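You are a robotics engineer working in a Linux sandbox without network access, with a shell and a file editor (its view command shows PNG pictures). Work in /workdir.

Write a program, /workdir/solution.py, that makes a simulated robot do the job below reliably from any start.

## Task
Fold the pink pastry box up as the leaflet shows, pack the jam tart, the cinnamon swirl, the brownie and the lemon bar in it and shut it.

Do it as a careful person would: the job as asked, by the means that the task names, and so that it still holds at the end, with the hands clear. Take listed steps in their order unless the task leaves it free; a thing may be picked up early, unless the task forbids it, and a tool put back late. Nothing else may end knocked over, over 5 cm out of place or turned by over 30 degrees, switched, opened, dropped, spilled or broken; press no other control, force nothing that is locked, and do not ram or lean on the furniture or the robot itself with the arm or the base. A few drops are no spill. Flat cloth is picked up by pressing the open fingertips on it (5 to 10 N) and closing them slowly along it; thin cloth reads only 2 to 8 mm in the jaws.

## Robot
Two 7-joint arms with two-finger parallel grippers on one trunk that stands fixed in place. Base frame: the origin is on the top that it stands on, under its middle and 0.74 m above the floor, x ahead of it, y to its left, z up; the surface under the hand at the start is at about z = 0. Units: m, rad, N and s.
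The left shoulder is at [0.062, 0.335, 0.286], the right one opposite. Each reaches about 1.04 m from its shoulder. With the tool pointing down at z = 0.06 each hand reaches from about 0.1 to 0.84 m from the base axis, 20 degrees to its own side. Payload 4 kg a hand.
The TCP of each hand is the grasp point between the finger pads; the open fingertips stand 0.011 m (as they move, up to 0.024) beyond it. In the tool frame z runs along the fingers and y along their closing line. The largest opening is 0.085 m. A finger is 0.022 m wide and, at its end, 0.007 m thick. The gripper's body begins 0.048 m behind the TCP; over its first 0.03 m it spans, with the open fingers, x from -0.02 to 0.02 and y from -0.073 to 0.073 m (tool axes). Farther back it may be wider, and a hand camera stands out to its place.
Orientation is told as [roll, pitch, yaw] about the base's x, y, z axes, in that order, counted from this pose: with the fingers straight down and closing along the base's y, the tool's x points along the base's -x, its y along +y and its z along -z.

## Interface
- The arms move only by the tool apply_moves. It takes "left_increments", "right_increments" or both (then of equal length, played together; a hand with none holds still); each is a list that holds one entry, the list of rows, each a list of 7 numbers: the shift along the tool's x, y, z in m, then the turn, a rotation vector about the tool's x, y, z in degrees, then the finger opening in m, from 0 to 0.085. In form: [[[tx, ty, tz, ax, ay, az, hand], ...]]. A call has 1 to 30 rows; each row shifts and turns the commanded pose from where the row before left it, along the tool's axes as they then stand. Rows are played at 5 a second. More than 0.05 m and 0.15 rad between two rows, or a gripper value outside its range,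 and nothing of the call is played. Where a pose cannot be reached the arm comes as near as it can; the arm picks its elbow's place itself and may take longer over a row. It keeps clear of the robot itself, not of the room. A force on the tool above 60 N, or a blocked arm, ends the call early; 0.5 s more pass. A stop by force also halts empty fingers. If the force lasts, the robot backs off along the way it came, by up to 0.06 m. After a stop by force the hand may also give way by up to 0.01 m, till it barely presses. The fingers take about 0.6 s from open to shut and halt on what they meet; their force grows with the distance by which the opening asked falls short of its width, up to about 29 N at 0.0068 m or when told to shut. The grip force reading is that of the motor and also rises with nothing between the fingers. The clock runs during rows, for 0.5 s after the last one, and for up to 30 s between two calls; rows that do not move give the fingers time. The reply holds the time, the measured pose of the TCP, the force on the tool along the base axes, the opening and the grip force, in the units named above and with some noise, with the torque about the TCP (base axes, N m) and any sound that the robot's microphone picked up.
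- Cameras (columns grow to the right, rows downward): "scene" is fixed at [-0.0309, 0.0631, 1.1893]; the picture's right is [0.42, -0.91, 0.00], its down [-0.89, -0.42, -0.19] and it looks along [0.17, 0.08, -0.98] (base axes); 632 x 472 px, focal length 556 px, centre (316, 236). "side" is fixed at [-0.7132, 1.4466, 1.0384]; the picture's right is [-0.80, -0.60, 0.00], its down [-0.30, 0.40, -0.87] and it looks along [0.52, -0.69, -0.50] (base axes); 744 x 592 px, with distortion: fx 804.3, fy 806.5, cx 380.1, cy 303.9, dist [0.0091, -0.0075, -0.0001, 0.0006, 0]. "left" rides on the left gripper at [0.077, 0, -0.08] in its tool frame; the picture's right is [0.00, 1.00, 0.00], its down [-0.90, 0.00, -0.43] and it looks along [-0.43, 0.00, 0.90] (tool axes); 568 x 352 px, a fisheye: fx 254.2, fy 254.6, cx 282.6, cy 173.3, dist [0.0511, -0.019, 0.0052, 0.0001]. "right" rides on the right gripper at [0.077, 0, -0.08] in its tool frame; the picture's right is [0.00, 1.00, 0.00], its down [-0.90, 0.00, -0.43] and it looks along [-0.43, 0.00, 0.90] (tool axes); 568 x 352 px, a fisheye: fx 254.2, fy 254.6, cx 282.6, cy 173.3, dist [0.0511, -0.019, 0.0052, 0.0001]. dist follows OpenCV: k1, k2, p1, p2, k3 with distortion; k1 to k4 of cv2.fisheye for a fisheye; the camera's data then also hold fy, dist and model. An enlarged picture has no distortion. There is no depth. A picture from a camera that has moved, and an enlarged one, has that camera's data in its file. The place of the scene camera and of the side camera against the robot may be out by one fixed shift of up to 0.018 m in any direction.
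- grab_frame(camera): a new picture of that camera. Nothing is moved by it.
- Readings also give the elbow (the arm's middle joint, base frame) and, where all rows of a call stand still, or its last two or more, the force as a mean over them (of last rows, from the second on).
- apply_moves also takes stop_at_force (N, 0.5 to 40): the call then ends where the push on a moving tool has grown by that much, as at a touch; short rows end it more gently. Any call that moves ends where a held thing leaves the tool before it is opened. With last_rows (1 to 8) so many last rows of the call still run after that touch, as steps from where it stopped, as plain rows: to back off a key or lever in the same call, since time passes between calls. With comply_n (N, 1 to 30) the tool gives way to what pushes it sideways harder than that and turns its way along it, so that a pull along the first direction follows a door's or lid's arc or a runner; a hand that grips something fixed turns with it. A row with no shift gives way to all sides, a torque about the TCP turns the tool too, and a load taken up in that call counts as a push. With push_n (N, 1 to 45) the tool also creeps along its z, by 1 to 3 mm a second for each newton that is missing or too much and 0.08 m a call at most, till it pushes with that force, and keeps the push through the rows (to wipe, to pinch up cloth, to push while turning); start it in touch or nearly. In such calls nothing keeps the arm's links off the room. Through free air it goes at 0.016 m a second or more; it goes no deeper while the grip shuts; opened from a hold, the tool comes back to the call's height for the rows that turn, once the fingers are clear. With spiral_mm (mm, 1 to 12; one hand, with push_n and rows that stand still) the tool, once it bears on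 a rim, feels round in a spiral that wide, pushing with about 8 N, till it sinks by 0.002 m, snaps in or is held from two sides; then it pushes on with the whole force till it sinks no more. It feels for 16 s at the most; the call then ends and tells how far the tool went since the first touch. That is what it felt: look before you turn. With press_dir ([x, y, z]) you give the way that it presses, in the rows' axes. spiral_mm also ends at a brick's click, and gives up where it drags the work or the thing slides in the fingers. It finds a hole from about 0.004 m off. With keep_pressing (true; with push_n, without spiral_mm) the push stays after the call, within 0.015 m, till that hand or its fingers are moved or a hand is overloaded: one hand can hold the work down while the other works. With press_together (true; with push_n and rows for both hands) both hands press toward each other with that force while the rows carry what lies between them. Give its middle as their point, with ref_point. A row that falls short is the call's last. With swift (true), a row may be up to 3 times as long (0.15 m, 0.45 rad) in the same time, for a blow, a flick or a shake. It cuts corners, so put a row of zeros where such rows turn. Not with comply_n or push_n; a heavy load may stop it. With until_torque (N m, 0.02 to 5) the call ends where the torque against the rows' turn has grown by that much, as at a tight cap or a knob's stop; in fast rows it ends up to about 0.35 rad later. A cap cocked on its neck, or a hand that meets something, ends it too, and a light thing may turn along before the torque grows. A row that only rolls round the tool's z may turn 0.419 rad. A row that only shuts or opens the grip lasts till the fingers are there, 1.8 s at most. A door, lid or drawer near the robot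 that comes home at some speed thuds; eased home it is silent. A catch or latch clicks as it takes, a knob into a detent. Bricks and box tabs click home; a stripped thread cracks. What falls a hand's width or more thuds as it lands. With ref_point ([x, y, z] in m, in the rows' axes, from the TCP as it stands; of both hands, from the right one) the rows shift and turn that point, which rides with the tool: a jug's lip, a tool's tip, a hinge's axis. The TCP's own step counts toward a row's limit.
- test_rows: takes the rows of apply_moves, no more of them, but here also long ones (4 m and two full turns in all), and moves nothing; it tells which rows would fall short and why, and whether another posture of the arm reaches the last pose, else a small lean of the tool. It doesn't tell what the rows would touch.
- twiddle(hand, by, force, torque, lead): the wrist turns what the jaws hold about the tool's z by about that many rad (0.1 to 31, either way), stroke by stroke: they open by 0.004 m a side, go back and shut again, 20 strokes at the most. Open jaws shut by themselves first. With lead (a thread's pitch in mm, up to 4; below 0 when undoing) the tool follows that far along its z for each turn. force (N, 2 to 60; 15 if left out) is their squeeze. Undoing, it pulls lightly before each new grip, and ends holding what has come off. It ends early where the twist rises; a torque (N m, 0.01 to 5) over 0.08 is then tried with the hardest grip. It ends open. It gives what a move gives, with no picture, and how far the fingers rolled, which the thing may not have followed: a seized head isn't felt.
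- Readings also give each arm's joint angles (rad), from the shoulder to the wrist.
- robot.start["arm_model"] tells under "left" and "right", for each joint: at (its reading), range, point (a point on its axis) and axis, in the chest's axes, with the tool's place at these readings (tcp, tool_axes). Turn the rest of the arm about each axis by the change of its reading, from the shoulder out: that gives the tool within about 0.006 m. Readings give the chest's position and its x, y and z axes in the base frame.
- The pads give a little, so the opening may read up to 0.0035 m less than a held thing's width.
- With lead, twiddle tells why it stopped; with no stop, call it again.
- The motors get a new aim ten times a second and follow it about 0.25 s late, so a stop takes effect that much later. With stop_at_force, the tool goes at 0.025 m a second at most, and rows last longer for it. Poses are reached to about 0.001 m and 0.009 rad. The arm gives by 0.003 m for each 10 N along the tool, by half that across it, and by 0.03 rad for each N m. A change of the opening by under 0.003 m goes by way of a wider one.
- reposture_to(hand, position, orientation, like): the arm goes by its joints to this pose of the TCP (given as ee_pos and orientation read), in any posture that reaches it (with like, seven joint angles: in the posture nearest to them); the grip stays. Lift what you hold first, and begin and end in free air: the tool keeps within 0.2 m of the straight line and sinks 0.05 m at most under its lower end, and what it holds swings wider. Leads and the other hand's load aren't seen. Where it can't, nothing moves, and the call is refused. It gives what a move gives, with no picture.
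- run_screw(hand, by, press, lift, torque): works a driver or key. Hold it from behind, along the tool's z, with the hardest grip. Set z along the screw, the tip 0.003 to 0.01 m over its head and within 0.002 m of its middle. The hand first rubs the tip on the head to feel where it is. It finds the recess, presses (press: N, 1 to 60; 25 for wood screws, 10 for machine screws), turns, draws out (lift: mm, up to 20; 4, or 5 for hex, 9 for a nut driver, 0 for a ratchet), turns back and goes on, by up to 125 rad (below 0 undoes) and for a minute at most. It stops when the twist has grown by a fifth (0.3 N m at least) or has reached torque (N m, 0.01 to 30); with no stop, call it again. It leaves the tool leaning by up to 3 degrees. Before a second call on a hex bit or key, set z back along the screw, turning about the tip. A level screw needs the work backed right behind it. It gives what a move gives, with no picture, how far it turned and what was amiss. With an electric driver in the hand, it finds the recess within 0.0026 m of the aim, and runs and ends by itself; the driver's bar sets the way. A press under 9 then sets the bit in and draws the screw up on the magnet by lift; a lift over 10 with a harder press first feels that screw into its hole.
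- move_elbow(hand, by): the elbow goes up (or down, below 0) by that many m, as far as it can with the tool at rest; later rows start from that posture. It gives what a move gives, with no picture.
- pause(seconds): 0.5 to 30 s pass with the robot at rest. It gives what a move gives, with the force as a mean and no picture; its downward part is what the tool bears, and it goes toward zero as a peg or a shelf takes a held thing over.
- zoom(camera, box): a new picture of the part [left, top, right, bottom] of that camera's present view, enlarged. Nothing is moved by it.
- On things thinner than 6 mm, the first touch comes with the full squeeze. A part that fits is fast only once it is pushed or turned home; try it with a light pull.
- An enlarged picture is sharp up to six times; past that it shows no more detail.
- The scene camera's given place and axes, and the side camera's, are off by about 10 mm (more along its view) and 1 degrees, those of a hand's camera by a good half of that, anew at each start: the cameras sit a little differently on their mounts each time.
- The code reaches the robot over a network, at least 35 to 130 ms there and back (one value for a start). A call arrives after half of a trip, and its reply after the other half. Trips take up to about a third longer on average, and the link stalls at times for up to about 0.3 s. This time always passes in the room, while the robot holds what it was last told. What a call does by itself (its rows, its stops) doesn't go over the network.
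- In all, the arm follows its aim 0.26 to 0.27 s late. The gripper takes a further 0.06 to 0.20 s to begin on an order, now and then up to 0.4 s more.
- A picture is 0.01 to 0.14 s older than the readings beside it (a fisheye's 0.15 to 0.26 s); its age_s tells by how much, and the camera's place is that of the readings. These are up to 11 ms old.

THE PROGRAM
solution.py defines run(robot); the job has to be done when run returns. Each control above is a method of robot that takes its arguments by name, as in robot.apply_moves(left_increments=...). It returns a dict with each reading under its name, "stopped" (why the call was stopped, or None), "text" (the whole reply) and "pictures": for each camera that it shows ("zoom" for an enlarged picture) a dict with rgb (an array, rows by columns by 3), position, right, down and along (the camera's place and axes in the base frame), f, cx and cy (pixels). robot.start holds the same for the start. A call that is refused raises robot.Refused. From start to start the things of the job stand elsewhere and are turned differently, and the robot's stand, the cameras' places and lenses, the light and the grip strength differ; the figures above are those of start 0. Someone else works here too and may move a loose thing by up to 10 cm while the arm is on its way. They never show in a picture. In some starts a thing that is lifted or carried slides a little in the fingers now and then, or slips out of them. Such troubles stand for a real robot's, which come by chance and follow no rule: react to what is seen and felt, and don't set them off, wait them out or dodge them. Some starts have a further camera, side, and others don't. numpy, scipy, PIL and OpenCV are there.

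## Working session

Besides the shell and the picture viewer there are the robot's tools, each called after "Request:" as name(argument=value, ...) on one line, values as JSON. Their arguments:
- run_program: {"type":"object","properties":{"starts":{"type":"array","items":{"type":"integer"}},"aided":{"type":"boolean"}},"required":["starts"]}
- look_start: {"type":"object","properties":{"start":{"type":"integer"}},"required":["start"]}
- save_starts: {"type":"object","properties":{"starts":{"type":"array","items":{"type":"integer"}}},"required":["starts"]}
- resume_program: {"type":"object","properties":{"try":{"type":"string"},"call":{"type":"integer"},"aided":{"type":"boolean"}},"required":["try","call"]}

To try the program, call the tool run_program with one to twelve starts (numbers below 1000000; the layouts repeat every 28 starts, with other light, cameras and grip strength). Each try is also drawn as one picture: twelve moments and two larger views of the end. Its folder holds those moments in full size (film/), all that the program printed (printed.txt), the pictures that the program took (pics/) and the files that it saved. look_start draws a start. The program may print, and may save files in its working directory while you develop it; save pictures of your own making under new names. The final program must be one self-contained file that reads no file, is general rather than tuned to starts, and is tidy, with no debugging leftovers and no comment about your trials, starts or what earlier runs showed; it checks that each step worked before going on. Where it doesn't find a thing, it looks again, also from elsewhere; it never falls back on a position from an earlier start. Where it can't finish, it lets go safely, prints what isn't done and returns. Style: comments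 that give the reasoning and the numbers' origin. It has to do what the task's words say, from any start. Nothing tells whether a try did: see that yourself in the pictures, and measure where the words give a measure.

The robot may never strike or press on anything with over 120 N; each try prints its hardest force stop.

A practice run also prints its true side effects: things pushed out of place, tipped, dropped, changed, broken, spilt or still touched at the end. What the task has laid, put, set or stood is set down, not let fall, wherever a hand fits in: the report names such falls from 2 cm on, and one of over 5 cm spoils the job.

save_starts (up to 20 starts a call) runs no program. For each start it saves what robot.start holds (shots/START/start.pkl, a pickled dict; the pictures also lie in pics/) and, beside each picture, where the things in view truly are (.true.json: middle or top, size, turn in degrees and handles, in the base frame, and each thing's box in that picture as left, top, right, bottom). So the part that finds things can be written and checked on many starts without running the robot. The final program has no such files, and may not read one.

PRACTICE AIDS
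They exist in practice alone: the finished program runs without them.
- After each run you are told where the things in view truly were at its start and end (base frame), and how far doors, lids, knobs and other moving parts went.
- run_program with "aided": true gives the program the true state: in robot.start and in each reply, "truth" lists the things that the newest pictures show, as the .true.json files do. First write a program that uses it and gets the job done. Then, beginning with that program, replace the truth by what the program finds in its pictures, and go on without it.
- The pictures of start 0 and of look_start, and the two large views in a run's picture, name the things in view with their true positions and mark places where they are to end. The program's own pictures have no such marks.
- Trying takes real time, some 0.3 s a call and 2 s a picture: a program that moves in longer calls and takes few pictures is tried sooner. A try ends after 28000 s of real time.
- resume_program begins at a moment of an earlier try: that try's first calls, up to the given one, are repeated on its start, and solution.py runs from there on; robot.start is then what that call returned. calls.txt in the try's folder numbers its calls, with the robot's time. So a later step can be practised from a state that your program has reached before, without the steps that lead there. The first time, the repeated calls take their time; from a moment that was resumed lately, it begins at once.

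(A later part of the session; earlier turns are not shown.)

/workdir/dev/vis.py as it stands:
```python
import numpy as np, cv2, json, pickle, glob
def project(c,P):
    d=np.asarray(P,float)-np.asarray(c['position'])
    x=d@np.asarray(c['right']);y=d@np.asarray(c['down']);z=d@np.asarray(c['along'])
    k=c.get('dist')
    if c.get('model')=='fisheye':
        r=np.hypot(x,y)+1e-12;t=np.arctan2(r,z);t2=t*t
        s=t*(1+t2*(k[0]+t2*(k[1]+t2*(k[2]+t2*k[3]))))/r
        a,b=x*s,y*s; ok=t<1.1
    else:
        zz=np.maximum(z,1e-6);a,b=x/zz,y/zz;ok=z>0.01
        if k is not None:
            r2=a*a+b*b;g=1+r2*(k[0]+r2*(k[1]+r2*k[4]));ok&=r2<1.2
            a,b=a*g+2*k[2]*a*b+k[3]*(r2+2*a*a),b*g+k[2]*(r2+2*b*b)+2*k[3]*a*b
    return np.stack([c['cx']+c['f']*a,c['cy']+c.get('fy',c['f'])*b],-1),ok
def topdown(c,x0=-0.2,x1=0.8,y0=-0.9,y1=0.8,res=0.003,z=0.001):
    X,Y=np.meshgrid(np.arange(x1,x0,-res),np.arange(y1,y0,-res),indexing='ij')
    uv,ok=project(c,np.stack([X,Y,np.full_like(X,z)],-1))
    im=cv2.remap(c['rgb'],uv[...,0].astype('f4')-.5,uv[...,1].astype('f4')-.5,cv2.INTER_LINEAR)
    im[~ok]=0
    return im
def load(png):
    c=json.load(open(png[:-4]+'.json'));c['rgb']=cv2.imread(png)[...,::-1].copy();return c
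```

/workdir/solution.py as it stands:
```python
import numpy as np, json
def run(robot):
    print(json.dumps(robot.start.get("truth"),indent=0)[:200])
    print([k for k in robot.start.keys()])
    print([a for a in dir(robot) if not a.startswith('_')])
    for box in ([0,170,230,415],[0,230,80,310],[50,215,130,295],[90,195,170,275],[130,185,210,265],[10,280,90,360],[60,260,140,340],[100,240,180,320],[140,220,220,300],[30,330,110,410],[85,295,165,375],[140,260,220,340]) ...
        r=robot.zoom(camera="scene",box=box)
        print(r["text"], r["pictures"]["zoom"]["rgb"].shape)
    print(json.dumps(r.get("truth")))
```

View /tmp/td.png

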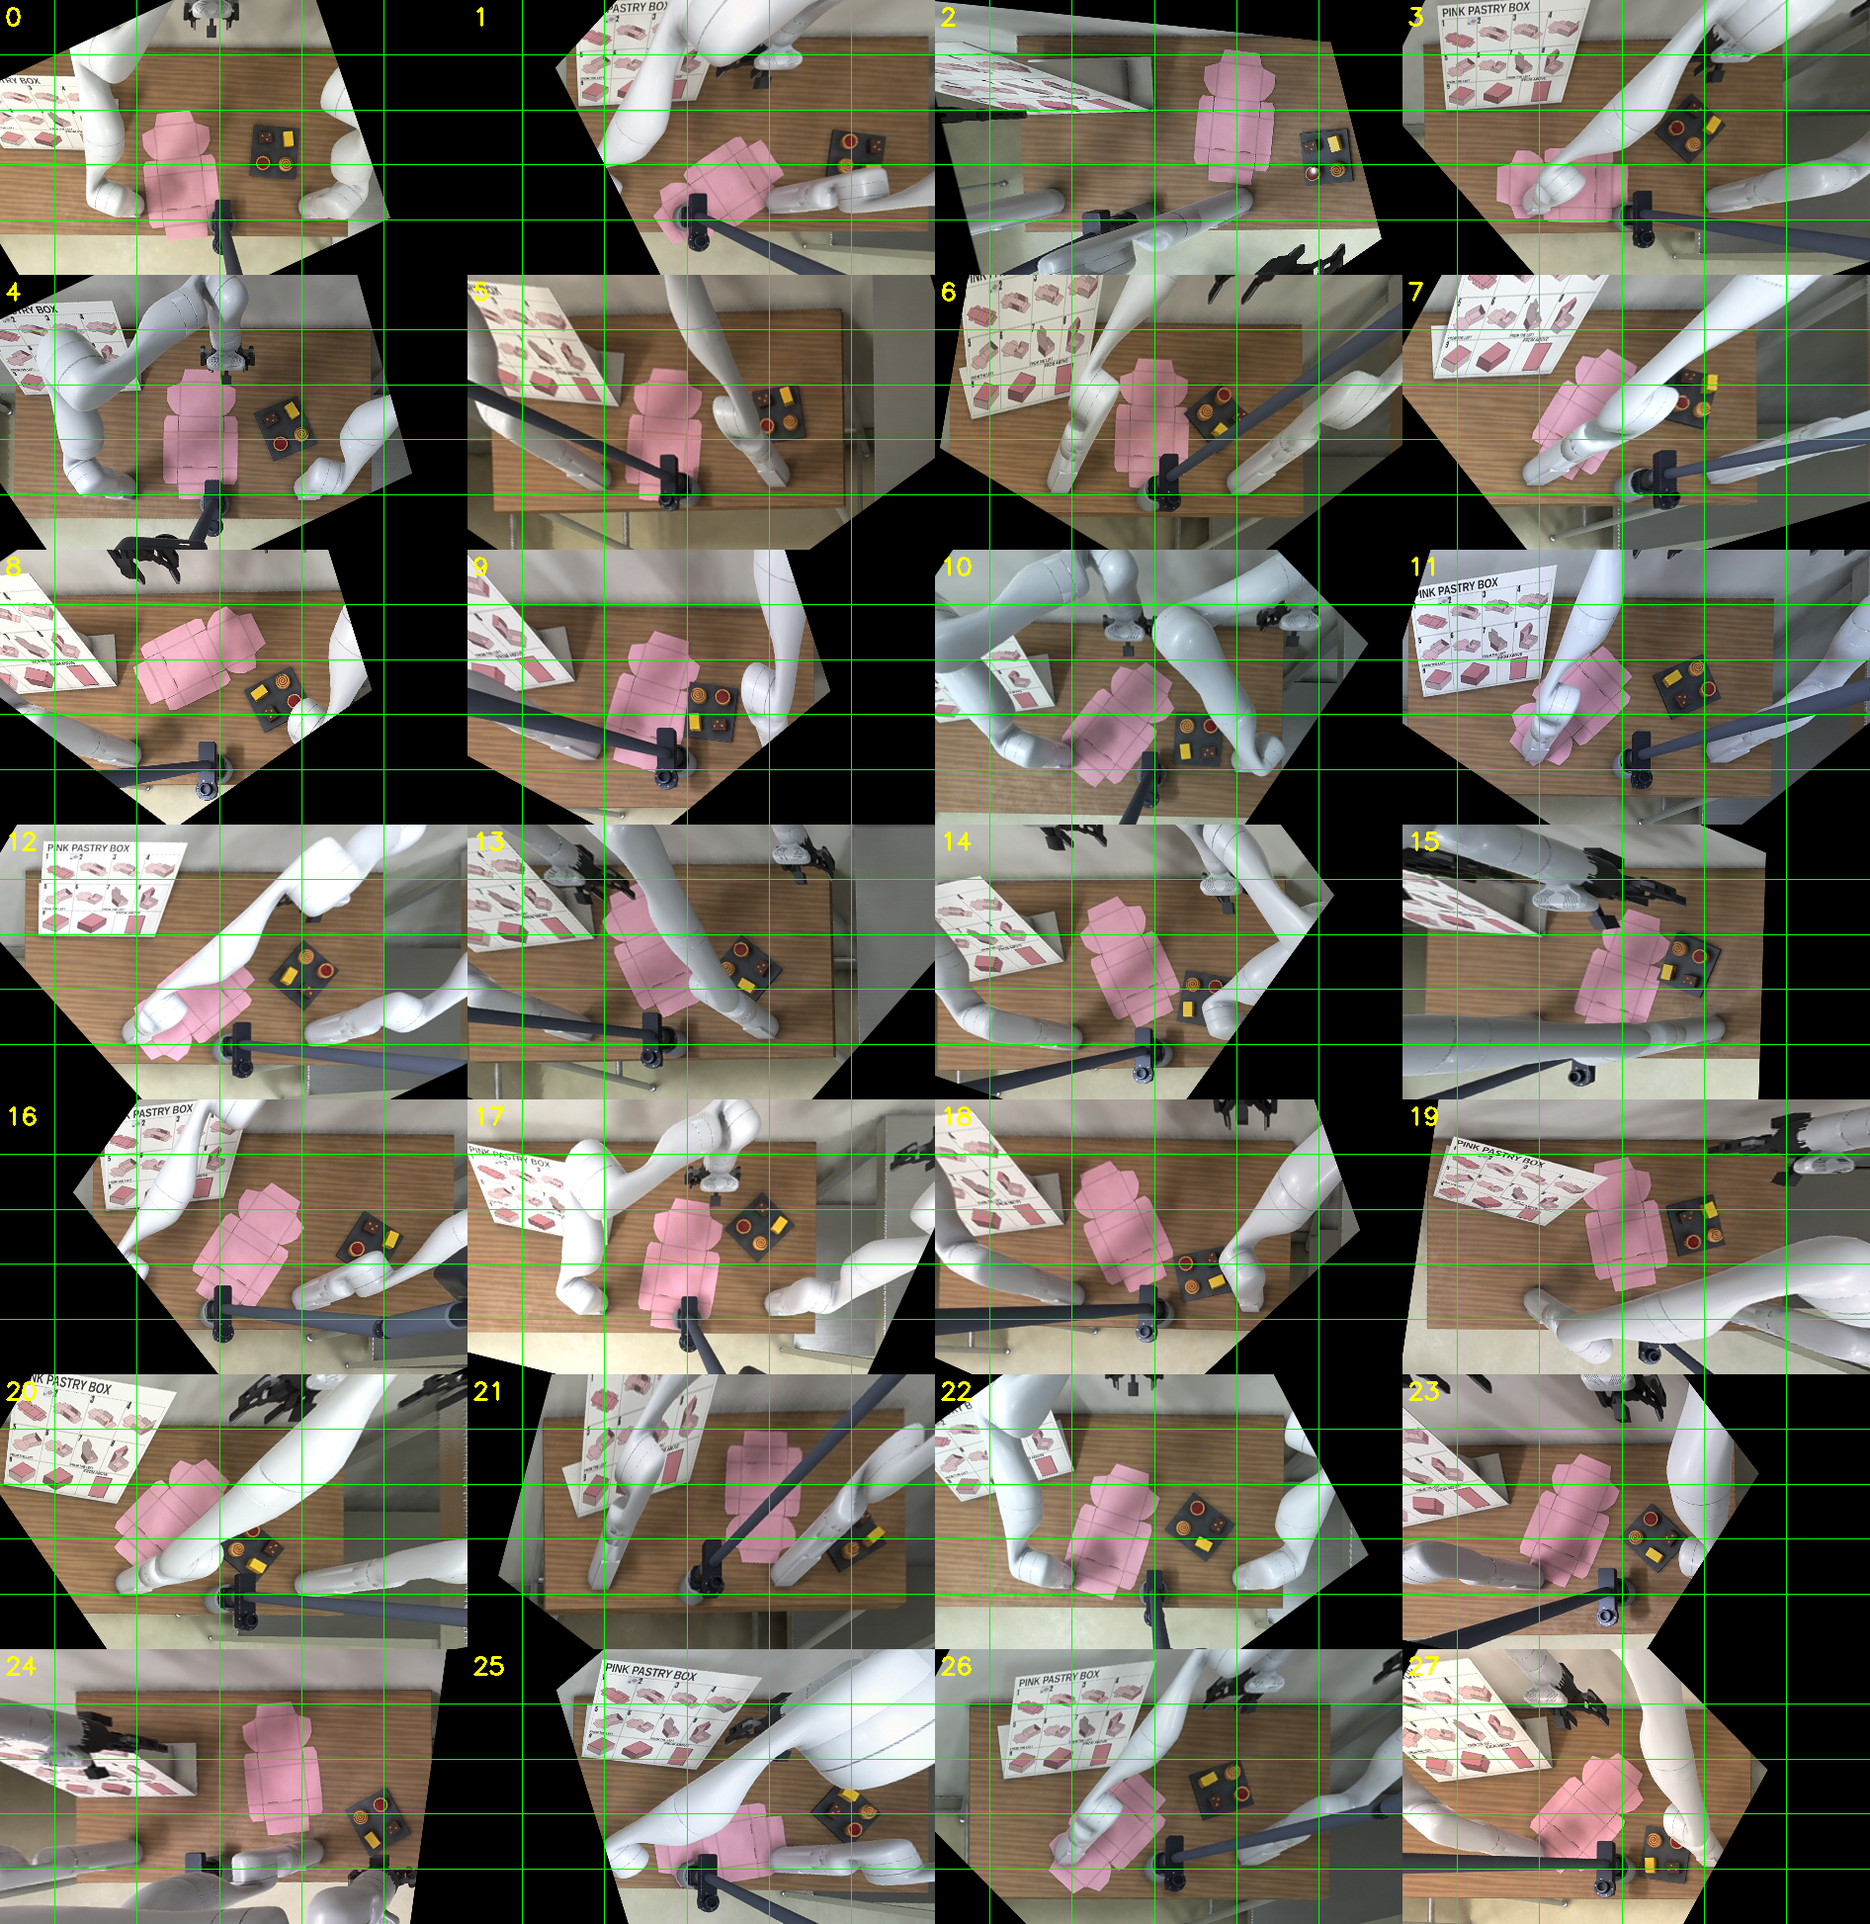

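```bash
cd /workdir; cat > dev/lib0.py <<'E'
import numpy as np, json, time, cv2
from scipy.spatial.transform import Rotation as Rot
R0=np.diag([-1.,1,-1])
LOG=open('log.txt','w')
def log(*a):
    print(*a,file=LOG,flush=True)
def rot(v): return Rot.from_rotvec(v).as_matrix()
def rz(d): return rot([0,0,np.radians(d)])
def rx(d): return rot([np.radians(d),0,0])
def ry(d): return rot([0,np.radians(d),0])
np.set_printoptions(precision=4,suppress=True,linewidth=200)
SHORT={'left side':'Ls','right side':'Rs','left front ear':'Lfe','right front ear':'Rfe','front wall':'F','wall top':'T','inner wall':'I','left back ear':'Lbe','right back ear':'Rbe','back wall':'B','lid':'Lid','left lid wing':'Lw','right lid wing':'Rw','lid flap':'Fl'}
class Rig:
    def __init__(s,robot):
        s.robot=robot;s.r=robot.start;s.things={};s.cmd={};s.g={}
        s.take(robot.start)
        for h in('left','right'):
            s.sync(h);s.g[h]=min(0.085,max(0,s.r[h+'_gripper_width']))
    def take(s,r):
        if 'left_ee_pos' in r: s.r=r
        for t in r.get('truth') or []: s.things[t['name']]=t
        s.last=r
        return r
    def pose(s,h):
        return np.array(s.r[h+'_ee_pos']),Rot.from_euler('xyz',s.r[h+'_orientation']).as_matrix()@R0
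    def sync(s,h): s.cmd[h]=s.pose(h)
    def F(s,h): return np.array(s.r[h+'_force'])
    def ang(s):
        tr={t['name']:t for t in s.last.get('truth') or []}
        o=' '.join(f"{v}={tr['pink pastry box '+k]['now']:.0f}" for k,v in SHORT.items() if 'pink pastry box '+k in tr)
        b=tr.get('pink pastry box')
        return o+(f" box={b['centre']} {b['yaw']} t{b['tilt']}" if b else '')
    def stat(s,tag=''):
        r=s.r
        log(tag,f"t={r['clock']}",*[f"{h[0].upper()}:{r[h+'_ee_pos']} F{r[h+'_force']} w{r[h+'_gripper_width']}" for h in('left','right')],r['stopped'] or '',s.ang())
    def play(s,paths,tag='',**kw):
        n=max(len(p) for p in paths.values())
        for i in range(0,n,30):
            args={}
            for h,path in paths.items():
                path=list(path)+[path[-1]]*(n-len(path))
                p,R=s.cmd[h];rows=[]
                for q,Q,g in path[i:i+30]:
                    rows.append([*map(float,R.T@(q-p)),*map(float,np.degrees(Rot.from_matrix(R.T@Q).as_rotvec())),float(g)]);p,R=q,Q;s.g[h]=g
                s.cmd[h]=(p,R);args[h+'_increments']=[rows]
            s.take(s.robot.apply_moves(**args,**kw))
            if s.r['stopped']:
                for h in paths: s.sync(h)
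                break
        s.stat(tag)
        for h in paths:
            p,R=s.pose(h);e=np.linalg.norm(p-s.cmd[h][0]);a=Rot.from_matrix(R.T@s.cmd[h][1]).magnitude()
            if e>0.002 or a>0.03: log('   err',h,p-s.cmd[h][0],round(a,3))
        return s.r
    def line(s,h,wps,step=0.04,astep=0.14):
        p,R=s.cmd[h];g0=s.g[h];out=[]
        for q,Q,g in wps:
            q=p if q is None else np.array(q,float);Q=R if Q is None else Q;g=g0 if g is None else g
            v=Rot.from_matrix(R.T@Q).as_rotvec()
            n=int(max(1,np.ceil(np.linalg.norm(q-p)/step),np.ceil(np.linalg.norm(v)/astep)))
            out+=[(p+(q-p)*k/n,R@rot(v*k/n),g) for k in range(1,n+1)]
            p,R,g0=q,Q,g
        return out
    def go(s,h,p=None,R=None,g=None,step=0.04,tag='',**kw):
        return s.play({h:s.line(h,[(p,R,g)],step)},tag,**kw)
    def snap(s,cam,box=None,tag=''):
        r=s.take(s.robot.grab_frame(camera=cam) if box is None else s.robot.zoom(camera=cam,box=box))
        log('snap',cam,tag,s.ang());return r
E
cat > dev/mk.sh <<'E'
#!/bin/bash
cd /workdir; cat "$@" > solution.py; python3 -m py_compile solution.py
E
chmod +x dev/mk.sh
cat > dev/e1.py <<'E'
def run(robot):
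    r=Rig(robot)
    t0=time.time()
    r.go('left',[0.197,0.054,0.1],R0,0.0)
    log(time.time()-t0,r.r['text'],list(r.r.get('pictures',{})),len(r.r.get('truth') or []))
    r.go('left',[0.197,0.054,0.035])
    r.go('left',[0.197,0.054,0.015],step=0.001,stop_at_force=3,tag='card closed')
    log(r.r['text'])
    r.take(robot.pause(seconds=1));r.stat('pause')
    for i in range(4):
        r.go('left',r.cmd['left'][0]-[0,0,0.001],tag='down')
    r.go('left',r.cmd['left'][0],tag='still')
    r.go('left',r.cmd['left'][0],tag='still')
    r.go('left',[0.197,0.054,0.05])
    r.go('left',[0.55,0.054,0.05])
    r.go('left',[0.55,0.054,0.035])
    r.go('left',[0.55,0.054,0.015],step=0.001,stop_at_force=3,tag='table closed')
    r.take(robot.pause(seconds=1));r.stat('pause')
    r.go('left',[0.55,0.054,0.05],g=0.085)
    r.go('left',[0.24,0.054,0.05],g=0.085)
    r.go('left',[0.24,0.054,0.02],g=0.085)
    r.go('left',[0.24,0.054,0.0],step=0.001,stop_at_force=6,tag='card open')
    r.take(robot.pause(seconds=1));r.stat('pause')
    p=r.cmd['left'][0]
    r.go('left',p+[0.08,0,0],step=0.01,push_n=8,tag='drag')
    r.snap('scene')
    r.sync('left');p=r.cmd['left'][0]
    r.go('left',p,rz(20)@R0,step=0.01,push_n=8,tag='turn')
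    r.snap('scene')
    r.go('left',p+[0,0,0.25],R0)
    r.snap('left')
    r.snap('left',[140,0,420,170])
    log(time.time()-t0)
E
dev/mk.sh dev/lib0.py dev/e1.py
```

```text
(no output)
```

Request:
run_program(starts=[4], aided=true)

```text
start 4: the program ran to its end; ended at 35 s after 27 calls; force stops 0; side effects: none; picture: runs/004_start4/film.png
truly, at the start (base frame, m): pink pastry box middle [0.197, 0.054, 0.001], turned -91.0 degrees; jam tart middle [0.215, -0.234, 0.017], turned -68.0 degrees; pink pastry box inside top [0.198, 0.054, 0.002], turned -91.0 degrees; cinnamon swirl middle [0.25, -0.31, 0.017], turned -28.0 degrees; brownie middle [0.302, -0.2, 0.017], turned -60.0 degrees; lemon bar middle [0.336, -0.276, 0.017], turned -148.0 degrees; pink pastry box right lid wing middle [0.384, -0.047, 0.001], turned to 0.0 degrees (shut 90.0, open 0.0); pink pastry box right back ear middle [0.289, -0.055, 0.001], turned to 0.0 degrees (shut 90.0, open 0.0); pink pastry box lid middle [0.382, 0.051, 0.001], turned to 0.0 degrees (shut 90.0, open 0.0); pink pastry box back wall middle [0.291, 0.053, 0.001], turned to -0.0 degrees (shut 90.0, open 0.0); pink pastry box lid flap middle [0.468, 0.05, 0.001], turned to 0.0 degrees (shut 90.0, open 0.0); pink pastry box right side middle [0.196, -0.054, 0.001], turned to -0.0 degrees (shut 90.0, open 0.0); pink pastry box left lid wing middle [0.386, 0.15, 0.001], turned to 0.0 degrees (shut 90.0, open 0.0); serving slate middle [0.275, -0.254, 0.004], turned -68.0 degrees; pink pastry box left back ear middle [0.292, 0.16, 0.001], turned to 0.0 degrees (shut 90.0, open 0.0); pink pastry box right front ear middle [0.102, -0.053, 0.001], turned to -0.0 degrees (shut 90.0, open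 0.0)
truly, at the end (base frame, m): pink pastry box middle [0.252, 0.052, 0.001], turned -89.0 degrees; jam tart middle [0.215, -0.234, 0.017], turned -68.0 degrees; pink pastry box inside top [0.253, 0.052, 0.002], turned -89.0 degrees; cinnamon swirl middle [0.25, -0.31, 0.017], turned -28.0 degrees; brownie middle [0.302, -0.2, 0.017], turned -60.0 degrees; lemon bar middle [0.336, -0.276, 0.017], turned -148.0 degrees; pink pastry box back wall middle [0.346, 0.053, 0.001], turned to 0.0 degrees (shut 90.0, open 0.0); pink pastry box right back ear middle [0.347, -0.055, 0.001], turned to 0.3 degrees (shut 90.0, open 0.0); pink pastry box left back ear middle [0.344, 0.161, 0.001], turned to 0.3 degrees (shut 90.0, open 0.0); pink pastry box lid middle [0.436, 0.054, 0.001], turned to -0.0 degrees (shut 90.0, open 0.0); pink pastry box right side middle [0.253, -0.056, 0.001], turned to 0.4 degrees (shut 90.0, open 0.0); pink pastry box left side middle [0.25, 0.16, 0.001], turned to 0.5 degrees (shut 90.0, open 0.0); pink pastry box right lid wing middle [0.441, -0.044, 0.001], turned to 0.2 degrees (shut 90.0, open 0.0); pink pastry box left lid wing middle [0.438, 0.152, 0.001], turned to 0.2 degrees (shut 90.0, open 0.0); pink pastry box front wall middle [0.157, 0.05, 0.001], turned to 0.1 degrees (shut 90.0, open 0.0); pink pastry box wall top middle [0.128, 0.05, 0.001], turned to 0.0 degrees (shut 90.0, open 0.0)
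truly, parts that move: pink pastry box right lid wing turns from 90 (shut) to 0 (open) degrees: 0 at the start, 0 to 0.2 on the way, 0.2 at the end; pink pastry box right back ear turns from 90 (shut) to 0 (open) degrees: 0 at the start, 0 to 0.3 on the way, 0.3 at the end; pink pastry box lid turns from 90 (shut) to 0 (open) degrees: 0 at the start, 0 to 0 on the way, -0 at the end; pink pastry box back wall turns from 90 (shut) to 0 (open) degrees: -0 at the start, -0 to -0 on the way, 0 at the end; pink pastry box lid flap turns from 90 (shut) to 0 (open) degrees: 0 at the start, 0 to 0 on the way, -0 at the end; pink pastry box right side turns from 90 (shut) to 0 (open) degrees: -0 at the start, -0 to 0.4 on the way, 0.4 at the end; pink pastry box left lid wing turns from 90 (shut) to 0 (open) degrees: 0 at the start, 0 to 0.2 on the way, 0.2 at the end; pink pastry box left back ear turns from 90 (shut) to 0 (open) degrees: 0 at the start, 0 to 0.3 on the way, 0.3 at the end
```

```bash
cd /workdir; d=$(ls -d runs/* | tail -1); ls $d $d/pics; cat $d/log.txt
```

```text
runs/004_start4:
calls.txt
film
film.png
log.txt
pics
printed.txt
solution.py

runs/004_start4/pics:
000_left.json
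000_left.png
000_right.json
000_right.png
000_scene.json
000_scene.png
000_side.json
000_side.png
027_scene.json
027_scene.png
029_scene.json
029_scene.png
031_left.json
031_left.png
032_zoom.json
032_zoom.png
 t=2.0 L:[0.1962, 0.0566, 0.0985] F[-0.4, 0.4, 0.7] w0.0 R:[0.4399, -0.5782, 0.3046] F[-0.2, -0.3, -0.1] w0.0852  Ls=-0 Rs=-0 Lfe=-0 Rfe=-0 F=-0 T=-0 I=-0 Lbe=0 Rbe=0 B=-0 box=[0.197, 0.054, 0.001] -91.0 t0
   err left [-0.0008  0.0026 -0.0015] 0.001
1.1360058784484863 clock: 2.0
left_ee_pos: [0.1962, 0.0566, 0.0985]
left_orientation: [0.001, 0.0, 0.0]
left_force: [-0.4, 0.4, 0.7]
left_ft_torque: [-0.03, -0.03, -0.01]
left_gripper_width: 0.0
left_gripper_force: 23.3
left_joint angles: [1.15, 0.358, 0.056, 2.257, -0.038, 0.529, 2.079]
left_elbow: [0.1247, 0.1963, 0.682]
right_ee_pos: [0.4399, -0.5782, 0.3046]
right_orientation: [0.0, 0.0, 0.0]
right_force: [-0.2, -0.3, -0.1]
right_ft_torque: [-0.01, 0.02, 0.01]
right_gripper_width: 0.0852
right_gripper_force: 0.1
right_joint angles: [-0.272, 0.368, 0.456, 1.438, -0.162, 1.372, -2.409]
right_elbow: [0.2072, -0.3785, 0.6788]
left joints allow a turn about the tool's z of: [2.443, -4.712]
chest position: [0.0001, -0.0001, 0.2857]
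chest axes: [[1.0, 0.0, 0.0], [0.0, 1.0, 0.0], [0.0, 0.0, 1.0]] [] 16
 t=3.0 L:[0.1962, 0.0538, 0.0346] F[-0.2, -0.7, -0.1] w0.0 R:[0.4398, -0.5782, 0.3047] F[-0.3, 0.1, 0.1] w0.0852  Ls=-0 Rs=-0 Lfe=-0 Rfe=-0 F=-0 T=-0 I=-0 Lbe=0 Rbe=0 B=-0 box=[0.197, 0.054, 0.001] -91.0 t0
card closed t=5.8 L:[0.1973, 0.0543, 0.0258] F[0.6, 0.3, -0.3] w0.0 R:[0.4399, -0.5782, 0.3047] F[-0.7, -0.2, 0.7] w0.0852 stopped in row 11 (left hand): the force on the tool changed by as much as was asked; the commanded pose now lies on the row's line, as far along as the tool got Ls=0 Rs=0 Lfe=-0 Rfe=-0 F=-0 T=-0 I=-0 Lbe=0 Rbe=0 B=0 box=[0.197, 0.054, 0.001] -91.0 t0
clock: 5.8
left_ee_pos: [0.1973, 0.0543, 0.0258]
left_orientation: [0.002, 0.002, 0.0]
left_force: [0.6, 0.3, -0.3]
left_ft_torque: [0.02, -0.01, 0.0]
left_gripper_width: 0.0
left_gripper_force: 19.9
left_joint angles: [1.115, 0.572, 0.016, 2.309, -0.038, 0.262, 2.077]
left_elbow: [0.1646, 0.1274, 0.6371]
right_ee_pos: [0.4399, -0.5782, 0.3047]
right_orientation: [0.0, 0.0, 0.0]
right_force: [-0.7, -0.2, 0.7]
right_ft_torque: [0.02, -0.01, -0.02]
right_gripper_width: 0.0852
right_gripper_force: 0.1
right_joint angles: [-0.272, 0.368, 0.456, 1.438, -0.162, 1.372, -2.409]
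right_elbow: [0.2072, -0.3785, 0.6788]
left joints allow a turn about the tool's z of: [2.269, -4.712]
chest position: [0.0001, -0.0001, 0.2857]
chest axes: [[1.0, 0.0, 0.0], [0.0, 1.0, 0.0], [0.0, 0.0, 1.0]]
stopped in row 11 (left hand): the force on the tool changed by as much as was asked; the commanded pose now lies on the row's line, as far along as the tool got
pause t=7.3 L:[0.1973, 0.0543, 0.0258] F[0.7, 0.0, 0.9] w0.0 R:[0.4398, -0.5782, 0.3046] F[-0.2, -0.7, -0.5] w0.0852  Ls=0 Rs=0 Lfe=-0 Rfe=-0 F=-0 T=-0 I=-0 Lbe=0 Rbe=0 B=0 box=[0.197, 0.054, 0.001] -91.0 t0
down t=8.1 L:[0.1973, 0.0543, 0.0257] F[-0.9, 0.7, 2.4] w0.0 R:[0.4398, -0.5782, 0.3047] F[0.4, 0.2, 0.3] w0.0852  Ls=0 Rs=0 Lfe=-0 Rfe=-0 F=-0 T=-0 I=-0 Lbe=0 Rbe=0 B=0 box=[0.197, 0.054, 0.001] -91.0 t0
down t=8.9 L:[0.1973, 0.0543, 0.0257] F[-0.7, 0.5, 5.0] w0.0 R:[0.4398, -0.5782, 0.3047] F[0.0, -0.8, -0.4] w0.0852  Ls=0 Rs=0 Lfe=-0 Rfe=-0 F=-0 T=-0 I=-0 Lbe=0 Rbe=0 B=0 box=[0.197, 0.054, 0.001] -91.0 t0
down t=9.6 L:[0.1973, 0.0543, 0.0256] F[-0.1, 0.8, 5.7] w0.0 R:[0.4398, -0.5782, 0.3047] F[0.4, -0.5, 1.4] w0.0852  Ls=0 Rs=0 Lfe=-0 Rfe=-0 F=-0 T=-0 I=-0 Lbe=0 Rbe=0 B=0 box=[0.197, 0.054, 0.001] -91.0 t0
   err left [0.     0.     0.0028] 0.0
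down t=10.4 L:[0.1973, 0.0542, 0.0256] F[1.2, 1.5, 7.7] w0.0 R:[0.4398, -0.5782, 0.3047] F[0.0, -0.3, -0.7] w0.0852  Ls=0 Rs=0 Lfe=-0 Rfe=-0 F=-0 T=-0 I=-0 Lbe=0 Rbe=0 B=0 box=[0.197, 0.054, 0.001] -91.0 t0
   err left [ 0.     -0.0001  0.0038] 0.003
still t=11.2 L:[0.1973, 0.0542, 0.0256] F[1.4, 2.5, 8.3] w0.0 R:[0.4398, -0.5782, 0.3047] F[-0.6, 0.4, 0.6] w0.0852  Ls=0 Rs=0 Lfe=-0 Rfe=-0 F=-0 T=-0 I=-0 Lbe=0 Rbe=0 B=0 box=[0.197, 0.054, 0.001] -91.0 t0
   err left [ 0.     -0.0001  0.0038] 0.003
still t=11.9 L:[0.1973, 0.0542, 0.0256] F[0.9, 2.6, 8.4] w0.0 R:[0.4398, -0.5782, 0.3047] F[0.3, -0.5, 1.0] w0.0852  Ls=0 Rs=0 Lfe=-0 Rfe=-0 F=-0 T=-0 I=-0 Lbe=0 Rbe=0 B=0 box=[0.197, 0.054, 0.001] -91.0 t0
   err left [ 0.     -0.0001  0.0038] 0.003
 t=12.7 L:[0.1964, 0.0536, 0.0499] F[0.4, -0.4, -0.2] w0.0 R:[0.4398, -0.5783, 0.3046] F[-0.3, -0.1, -0.4] w0.0852  Ls=0 Rs=0 Lfe=-0 Rfe=-0 F=0 T=-0 I=-0 Lbe=0 Rbe=0 B=0 box=[0.197, 0.054, 0.001] -91.0 t0
 t=15.2 L:[0.5504, 0.0526, 0.0512] F[0.5, 0.7, 1.1] w0.0 R:[0.4399, -0.5782, 0.3047] F[0.0, -0.4, -0.7] w0.0852  Ls=0 Rs=0 Lbe=0 Rbe=0 B=0 Lid=-0 Lw=0 Rw=0 Fl=-0 box=[0.197, 0.054, 0.001] -91.0 t0
 t=16.0 L:[0.5494, 0.0528, 0.0369] F[0.1, 0.2, -0.4] w0.0 R:[0.4398, -0.5782, 0.3046] F[-0.2, -0.1, -0.7] w0.0852  Ls=0 Rs=0 Lbe=0 Rbe=0 B=0 Lid=-0 Lw=0 Rw=0 Fl=-0 box=[0.197, 0.054, 0.001] -91.0 t0
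   err left [-0.0006 -0.0012  0.0019] 0.0
table closed t=19.6 L:[0.5492, 0.0542, 0.024] F[-0.1, -0.4, -0.7] w0.0 R:[0.4398, -0.5782, 0.3046] F[-0.1, 0.1, -0.4] w0.0852 stopped in row 15 (left hand): the force on the tool changed by as much as was asked; the commanded pose now lies on the row's line, as far along as the tool got Ls=0 Rs=0 Lbe=0 Rbe=0 B=0 Lid=-0 Lw=0 Rw=0 Fl=-0 box=[0.197, 0.054, 0.001] -91.0 t0
pause t=21.1 L:[0.5493, 0.0542, 0.024] F[-0.7, 0.8, 0.0] w0.0 R:[0.4398, -0.5782, 0.3047] F[0.1, -0.1, 0.5] w0.0852  Ls=0 Rs=0 Lbe=0 Rbe=0 B=0 Lid=-0 Lw=0 Rw=0 Fl=-0 box=[0.197, 0.054, 0.001] -91.0 t0
 t=21.9 L:[0.5489, 0.0533, 0.0508] F[0.0, 0.7, 0.1] w0.0842 R:[0.4399, -0.5782, 0.3046] F[0.9, 0.5, 0.0] w0.0852  Ls=0 Rs=0 Lbe=0 Rbe=0 B=0 Lid=-0 Lw=0 Rw=0 Fl=-0 box=[0.197, 0.054, 0.001] -91.0 t0
 t=24.2 L:[0.2399, 0.0519, 0.0488] F[-0.2, -0.3, -0.2] w0.0852 R:[0.4398, -0.5782, 0.3046] F[-0.3, 0.5, 0.1] w0.0852  Ls=0 Rs=0 Rfe=-0 F=0 T=-0 Lbe=0 Rbe=0 B=0 Lid=-0 Rw=0 box=[0.197, 0.054, 0.001] -91.0 t0
   err left [-0.0001 -0.0021 -0.0012] 0.006
 t=25.0 L:[0.2417, 0.0526, 0.0191] F[-0.2, -0.3, -0.2] w0.0852 R:[0.4399, -0.5782, 0.3047] F[0.8, -0.2, -0.3] w0.0852  Ls=0 Rs=0 F=0 T=-0 Lbe=0 Rbe=0 B=0 Lid=-0 Lw=0 Rw=0 box=[0.197, 0.054, 0.001] -91.0 t0
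   err left [ 0.0017 -0.0014 -0.0009] 0.003
card open t=27.8 L:[0.2407, 0.0536, 0.0129] F[-0.3, -0.2, 2.2] w0.0852 R:[0.4399, -0.5782, 0.3046] F[0.8, 0.0, 0.6] w0.0852 stopped in row 11 (left hand): the force on the tool changed by as much as was asked; the commanded pose now lies on the row's line, as far along as the tool got Ls=0 Rs=0 F=0 T=-0 Lbe=0 Rbe=0 B=0 Lid=-0 Lw=0 Rw=0 box=[0.197, 0.054, 0.001] -91.0 t0
pause t=29.3 L:[0.2407, 0.0535, 0.013] F[-0.3, -0.4, -0.1] w0.0852 R:[0.4398, -0.5782, 0.3046] F[0.7, -0.1, -0.6] w0.0852  Ls=0 Rs=0 F=0 T=-0 Lbe=0 Rbe=0 B=0 Lid=-0 Lw=0 Rw=0 box=[0.197, 0.054, 0.001] -91.0 t0
drag t=31.5 L:[0.3201, 0.053, 0.0126] F[-4.1, -0.2, 7.4] w0.0856 R:[0.4398, -0.5782, 0.3047] F[-1.0, 0.0, 0.2] w0.0852  Ls=0 Rs=0 F=0 T=-0 Lbe=0 Rbe=0 B=0 Lid=-0 Lw=0 Rw=0 box=[0.253, 0.053, 0.001] -90.0 t0
snap scene  Ls=0 Rs=0 F=0 T=-0 Lbe=0 Rbe=0 B=0 Lid=-0 Lw=0 Rw=0 box=[0.253, 0.053, 0.001] -90.0 t0
turn t=32.8 L:[0.3226, 0.0535, 0.0125] F[1.0, 2.5, 8.3] w0.0856 R:[0.4398, -0.5782, 0.3047] F[-0.8, 0.2, 0.7] w0.0852  Ls=0 Rs=0 F=0 T=0 Lbe=0 Rbe=0 B=0 Lid=-0 Lw=0 Rw=0 box=[0.252, 0.052, 0.001] -89.0 t0
   err left [ 0.0025  0.0005 -0.0001] 0.006
snap scene  Ls=0 Rs=0 F=0 T=0 Lbe=0 Rbe=0 B=0 Lid=-0 Lw=0 Rw=0 box=[0.252, 0.052, 0.001] -89.0 t0
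 t=34.8 L:[0.3207, 0.0519, 0.2607] F[0.3, -0.2, 0.3] w0.0852 R:[0.4398, -0.5782, 0.3047] F[0.4, 0.6, 0.4] w0.0852  Ls=0 Rs=0 F=0 T=0 Lbe=0 Rbe=0 B=0 Lid=-0 Lw=0 Rw=0 box=[0.252, 0.052, 0.001] -89.0 t0
   err left [ 0.0006 -0.0011 -0.0019] 0.005
snap left  Ls=0 Rs=0 F=0 T=0 Lbe=0 Rbe=0 B=0 Lid=-0 Lw=0 Rw=0 box=[0.252, 0.052, 0.001] -89.0 t0
snap left  Ls=0 Rs=0 F=0 T=0 Lbe=0 Rbe=0 B=0 Lid=-0 Lw=0 Rw=0 box=[0.252, 0.052, 0.001] -89.0 t0
27.167922973632812
```

```bash
cd /workdir; cat > dev/mont.py <<'E'
import sys,cv2,numpy as np,glob,os
# usage: mont.py cols width files...
cols=int(sys.argv[1]);w=int(sys.argv[2]);fs=sys.argv[3:]
ims=[]
for f in fs:
    im=cv2.imread(f);im=cv2.resize(im,(w,int(im.shape[0]*w/im.shape[1])),interpolation=cv2.INTER_AREA)
    cv2.putText(im,os.path.basename(f)[:-4],(3,16),0,0.55,(0,255,255),2);ims.append(im)
h=max(i.shape[0] for i in ims);rows=(len(ims)+cols-1)//cols
W=np.zeros((rows*h,cols*w,3),'u1')
for i,im in enumerate(ims): W[i//cols*h:i//cols*h+im.shape[0],i%cols*w:i%cols*w+w]=im
cv2.imwrite('/tmp/v.png',W)
E
d=$(ls -d runs/* | tail -1); python3 dev/mont.py 2 632 $d/pics/0[23]*.png
```

```text
(no output)
```

View /tmp/v.png

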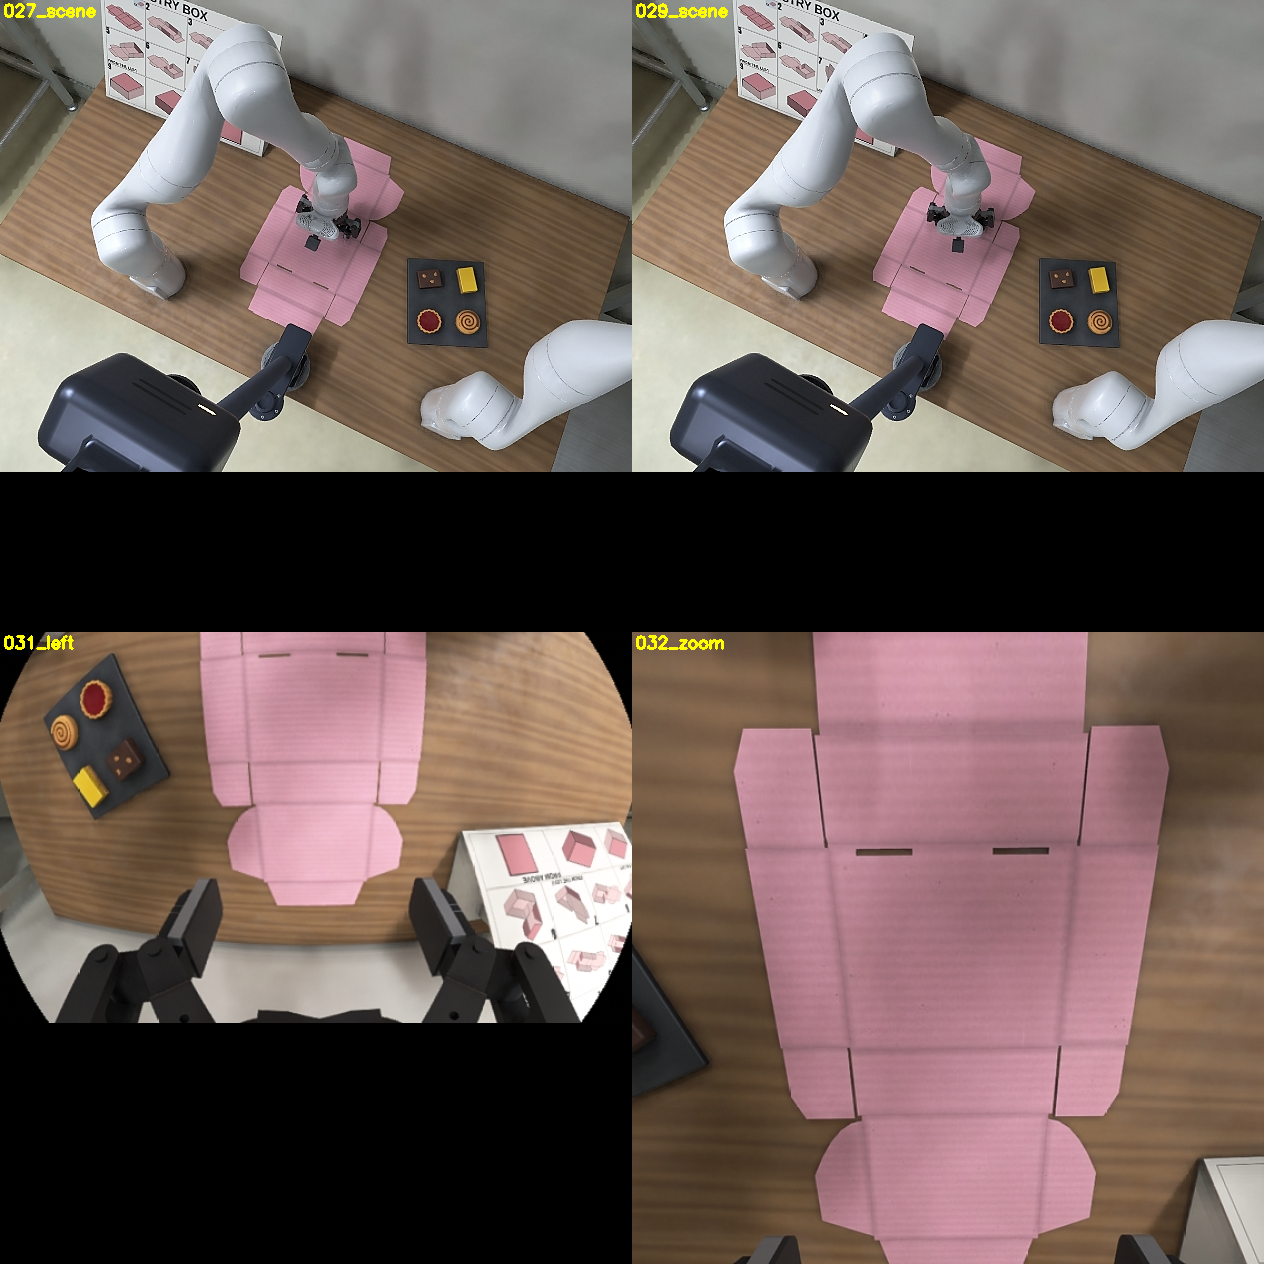

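```bash
cd /workdir; python3 - <<'E'
import sys;sys.path.insert(0,'/workdir/dev')
from vis import *
c=load('runs/004_start4/pics/032_zoom.png');c2=load('runs/004_start4/pics/031_left.png')
print({k:v for k,v in c.items() if k!='rgb'})
a=np.radians(-89);o=np.array([0.252,0.052])
res=0.0004
V,U=np.meshgrid(np.arange(-0.2,0.31,res),np.arange(-0.15,0.15,res))
P=np.stack([o[0]+U*np.cos(a)-V*np.sin(a),o[1]+U*np.sin(a)+V*np.cos(a),0*U+0.0017],-1)
uv,ok=project(c,P)
im=cv2.remap(c['rgb'],uv[...,0].astype('f4')-.5,uv[...,1].astype('f4')-.5,cv2.INTER_CUBIC)
uv,ok=project(c2,P)
im2=cv2.remap(c2['rgb'],uv[...,0].astype('f4')-.5,uv[...,1].astype('f4')-.5,cv2.INTER_CUBIC)
m=im.sum(2)==0;im[m]=im2[m]
for v in np.arange(-0.2,0.31,0.02):
    x=int((v+0.2)/res);cv2.line(im,(x,0),(x,12),(0,255,0));cv2.putText(im,f'{v*1000:.0f}',(x,25),0,0.4,(255,255,0))
for u in np.arange(-0.14,0.15,0.02):
    y=int((u+0.15)/res);cv2.line(im,(0,y),(12,y),(0,255,0));cv2.putText(im,f'{u*1000:.0f}',(14,y),0,0.4,(255,255,0))
cv2.imwrite('/tmp/v.png',im[...,::-1])
E
python3 - <<'E'
import re
s=open('/workdir/dev/lib0.py').read()
s=s.replace("""*[f"{h[0].upper()}:{r[h+'_ee_pos']} F{r[h+'_force']} w{r[h+'_gripper_width']}" for h in('left','right')],r['stopped'] or '',s.ang())""","""*[f"{h[0].upper()}:{np.round(np.array(r[h+'_ee_pos'])*1000,1).tolist()} F{r[h+'_force']}" for h in hs],(r['stopped'] or '')[:70],s.ang())""").replace("def stat(s,tag=''):","def stat(s,tag='',hs=('left','right')):").replace("        s.stat(tag)\n","        if tag or s.r['stopped']: s.stat(tag,s.show or paths)\n").replace("if e>0.002 or a>0.03","if e>0.008 or a>0.04").replace("s.things={};","s.things={};s.show=None;")
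s=s.replace("if 'pink pastry box '+k in tr)","if 'pink pastry box '+k in tr and abs(tr['pink pastry box '+k]['now'])>0.6)")
s+='''
    def box(s):
        b=s.things['pink pastry box'];return np.array([*b['centre'][:2],0.]),b['yaw']
'''
open('/workdir/dev/lib0.py','w').write(s)
E
cat > dev/e2.py <<'E'
def run(robot):
    r=Rig(robot)
    h='left'
    def drag(g,R,z,f,d,turn=0,step=0.01):
        o,yaw=r.box()
        r.go(h,o+[0,0,0.06],R,g)
        r.go(h,o+[0,0,z+0.008])
        r.go(h,o+[0,0,z-0.02],step=0.002,stop_at_force=3)
        p=r.cmd[h][0]-[0,0,f/2200]
        r.go(h,p,tag=f'press g{g} f{f}')
        r.go(h,p+np.array(d)/2,rz(turn/2)@R,step=step,tag='half')
        r.go(h,p+d,rz(turn)@R,step=step,tag='full')
        r.go(h,r.pose(h)[0]+[0,0,0.04])
    drag(0.085,R0,0.013,3,[0.04,0,0])
    drag(0.085,R0,0.013,20,[0.04,0,0])
    drag(0.0,R0,0.026,8,[0,0.04,0])
    drag(0.0,R0,0.026,8,[0,-0.04,0],step=0.002)
    drag(0.085,ry(20)@R0,0.016,8,[0.0,0.04,0])
    drag(0.085,rx(20)@R0,0.028,8,[0,-0.04,0])
    drag(0.085,R0,0.013,25,[0,0,0],20)
E
dev/mk.sh dev/lib0.py dev/e2.py
cat > dev/last.sh <<'E'
#!/bin/bash
ls -d /workdir/runs/* | tail -1
E
chmod +x dev/last.sh
```

```text
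{'position': [0.2441, 0.0514, 0.3399], 'right': [-0.0044, 1.0, 0.001], 'down': [0.9017, 0.0036, 0.4324], 'along': [0.4324, 0.0027, -0.9017], 'f': 396.0, 'cx': 290.5, 'cy': 462.8, 'age_s': 0.178}
```

View /tmp/v.png

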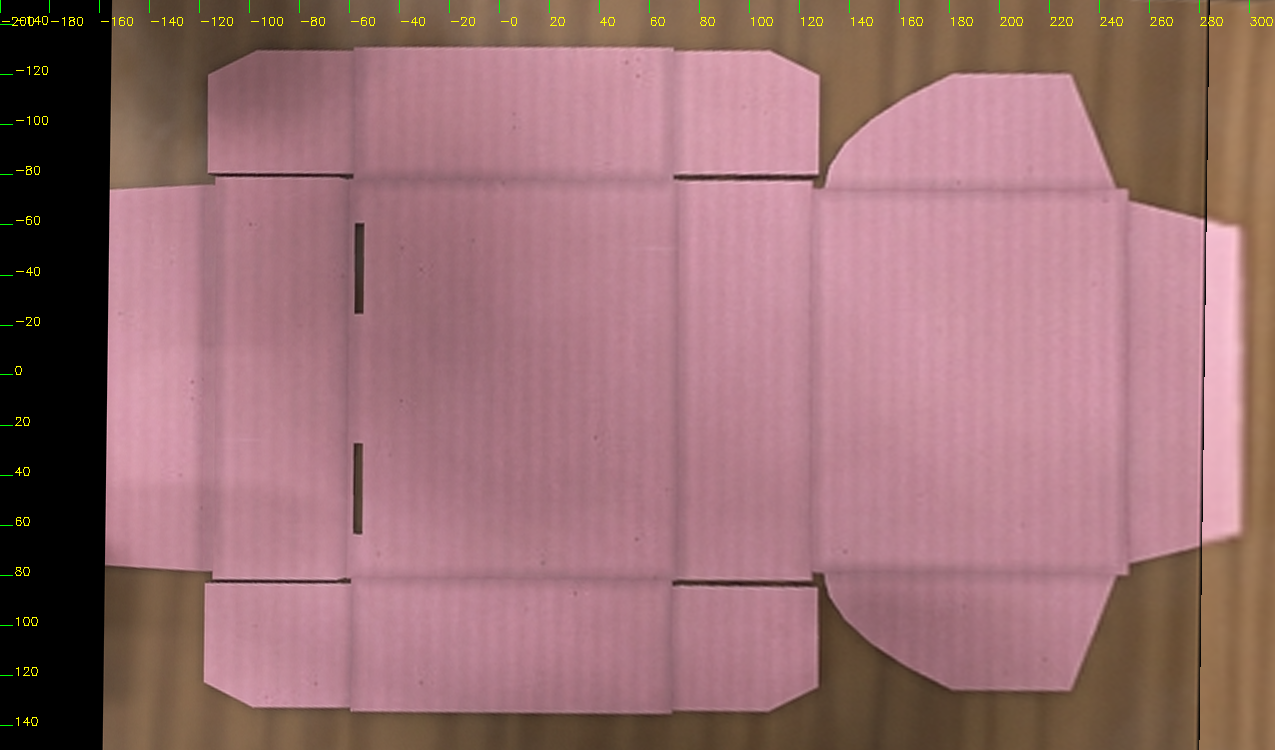

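Request:
run_program(starts=[4], aided=true)

```text
start 4: the program ran to its end; ended at 57 s after 49 calls; force stops 0; side effects: none; picture: runs/005_start4/film.png
truly, at the start (base frame, m): pink pastry box middle [0.197, 0.054, 0.001], turned -91.0 degrees; jam tart middle [0.215, -0.234, 0.017], turned -68.0 degrees; pink pastry box inside top [0.198, 0.054, 0.002], turned -91.0 degrees; cinnamon swirl middle [0.25, -0.31, 0.017], turned -28.0 degrees; brownie middle [0.302, -0.2, 0.017], turned -60.0 degrees; lemon bar middle [0.336, -0.276, 0.017], turned -148.0 degrees; pink pastry box right lid wing middle [0.384, -0.047, 0.001], turned to 0.0 degrees (shut 90.0, open 0.0); pink pastry box right back ear middle [0.289, -0.055, 0.001], turned to 0.0 degrees (shut 90.0, open 0.0); pink pastry box lid middle [0.382, 0.051, 0.001], turned to 0.0 degrees (shut 90.0, open 0.0); pink pastry box back wall middle [0.291, 0.053, 0.001], turned to -0.0 degrees (shut 90.0, open 0.0); pink pastry box lid flap middle [0.468, 0.05, 0.001], turned to 0.0 degrees (shut 90.0, open 0.0); pink pastry box right side middle [0.196, -0.054, 0.001], turned to -0.0 degrees (shut 90.0, open 0.0); pink pastry box left lid wing middle [0.386, 0.15, 0.001], turned to 0.0 degrees (shut 90.0, open 0.0); serving slate middle [0.275, -0.254, 0.004], turned -68.0 degrees; pink pastry box left back ear middle [0.292, 0.16, 0.001], turned to 0.0 degrees (shut 90.0, open 0.0); pink pastry box right front ear middle [0.102, -0.053, 0.001], turned to -0.0 degrees (shut 90.0, open 0.0)
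truly, at the end (base frame, m): pink pastry box middle [0.251, 0.067, 0.001], turned -92.0 degrees; jam tart middle [0.215, -0.234, 0.017], turned -68.0 degrees; pink pastry box inside top [0.252, 0.067, 0.002], turned -92.0 degrees; cinnamon swirl middle [0.25, -0.31, 0.017], turned -28.0 degrees; brownie middle [0.302, -0.2, 0.017], turned -60.0 degrees; lemon bar middle [0.336, -0.276, 0.017], turned -148.0 degrees; pink pastry box back wall middle [0.345, 0.064, 0.001], turned to 0.0 degrees (shut 90.0, open 0.0); pink pastry box front wall middle [0.157, 0.07, 0.001], turned to 0.1 degrees (shut 90.0, open 0.0); pink pastry box right side middle [0.248, -0.041, 0.001], turned to 0.5 degrees (shut 90.0, open 0.0); pink pastry box left side middle [0.254, 0.175, 0.001], turned to 0.3 degrees (shut 90.0, open 0.0); pink pastry box wall top middle [0.128, 0.071, 0.001], turned to 0.0 degrees (shut 90.0, open 0.0); pink pastry box right back ear middle [0.341, -0.044, 0.001], turned to 0.3 degrees (shut 90.0, open 0.0); pink pastry box left back ear middle [0.348, 0.171, 0.001], turned to 0.2 degrees (shut 90.0, open 0.0); pink pastry box right front ear middle [0.154, -0.038, 0.001], turned to 0.2 degrees (shut 90.0, open 0.0); pink pastry box left front ear middle [0.16, 0.177, 0.001], turned to 0.3 degrees (shut 90.0, open 0.0); pink pastry box inner wall middle [0.099, 0.071, 0.001], turned to -0.0 degrees (shut 90.0, open 0.0)
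truly, parts that move: pink pastry box right lid wing turns from 90 (shut) to 0 (open) degrees: 0 at the start, 0 to 0 on the way, 0 at the end; pink pastry box right back ear turns from 90 (shut) to 0 (open) degrees: 0 at the start, 0 to 0.3 on the way, 0.3 at the end; pink pastry box lid turns from 90 (shut) to 0 (open) degrees: 0 at the start, 0 to 0 on the way, 0 at the end; pink pastry box back wall turns from 90 (shut) to 0 (open) degrees: -0 at the start, -0 to 0.1 on the way, 0 at the end; pink pastry box lid flap turns from 90 (shut) to 0 (open) degrees: 0 at the start, 0 to 0 on the way, 0 at the end; pink pastry box right side turns from 90 (shut) to 0 (open) degrees: -0 at the start, -0 to 0.5 on the way, 0.5 at the end; pink pastry box left lid wing turns from 90 (shut) to 0 (open) degrees: 0 at the start, 0 to 0 on the way, 0 at the end; pink pastry box left back ear turns from 90 (shut) to 0 (open) degrees: 0 at the start, 0 to 0.3 on the way, 0.2 at the end
```

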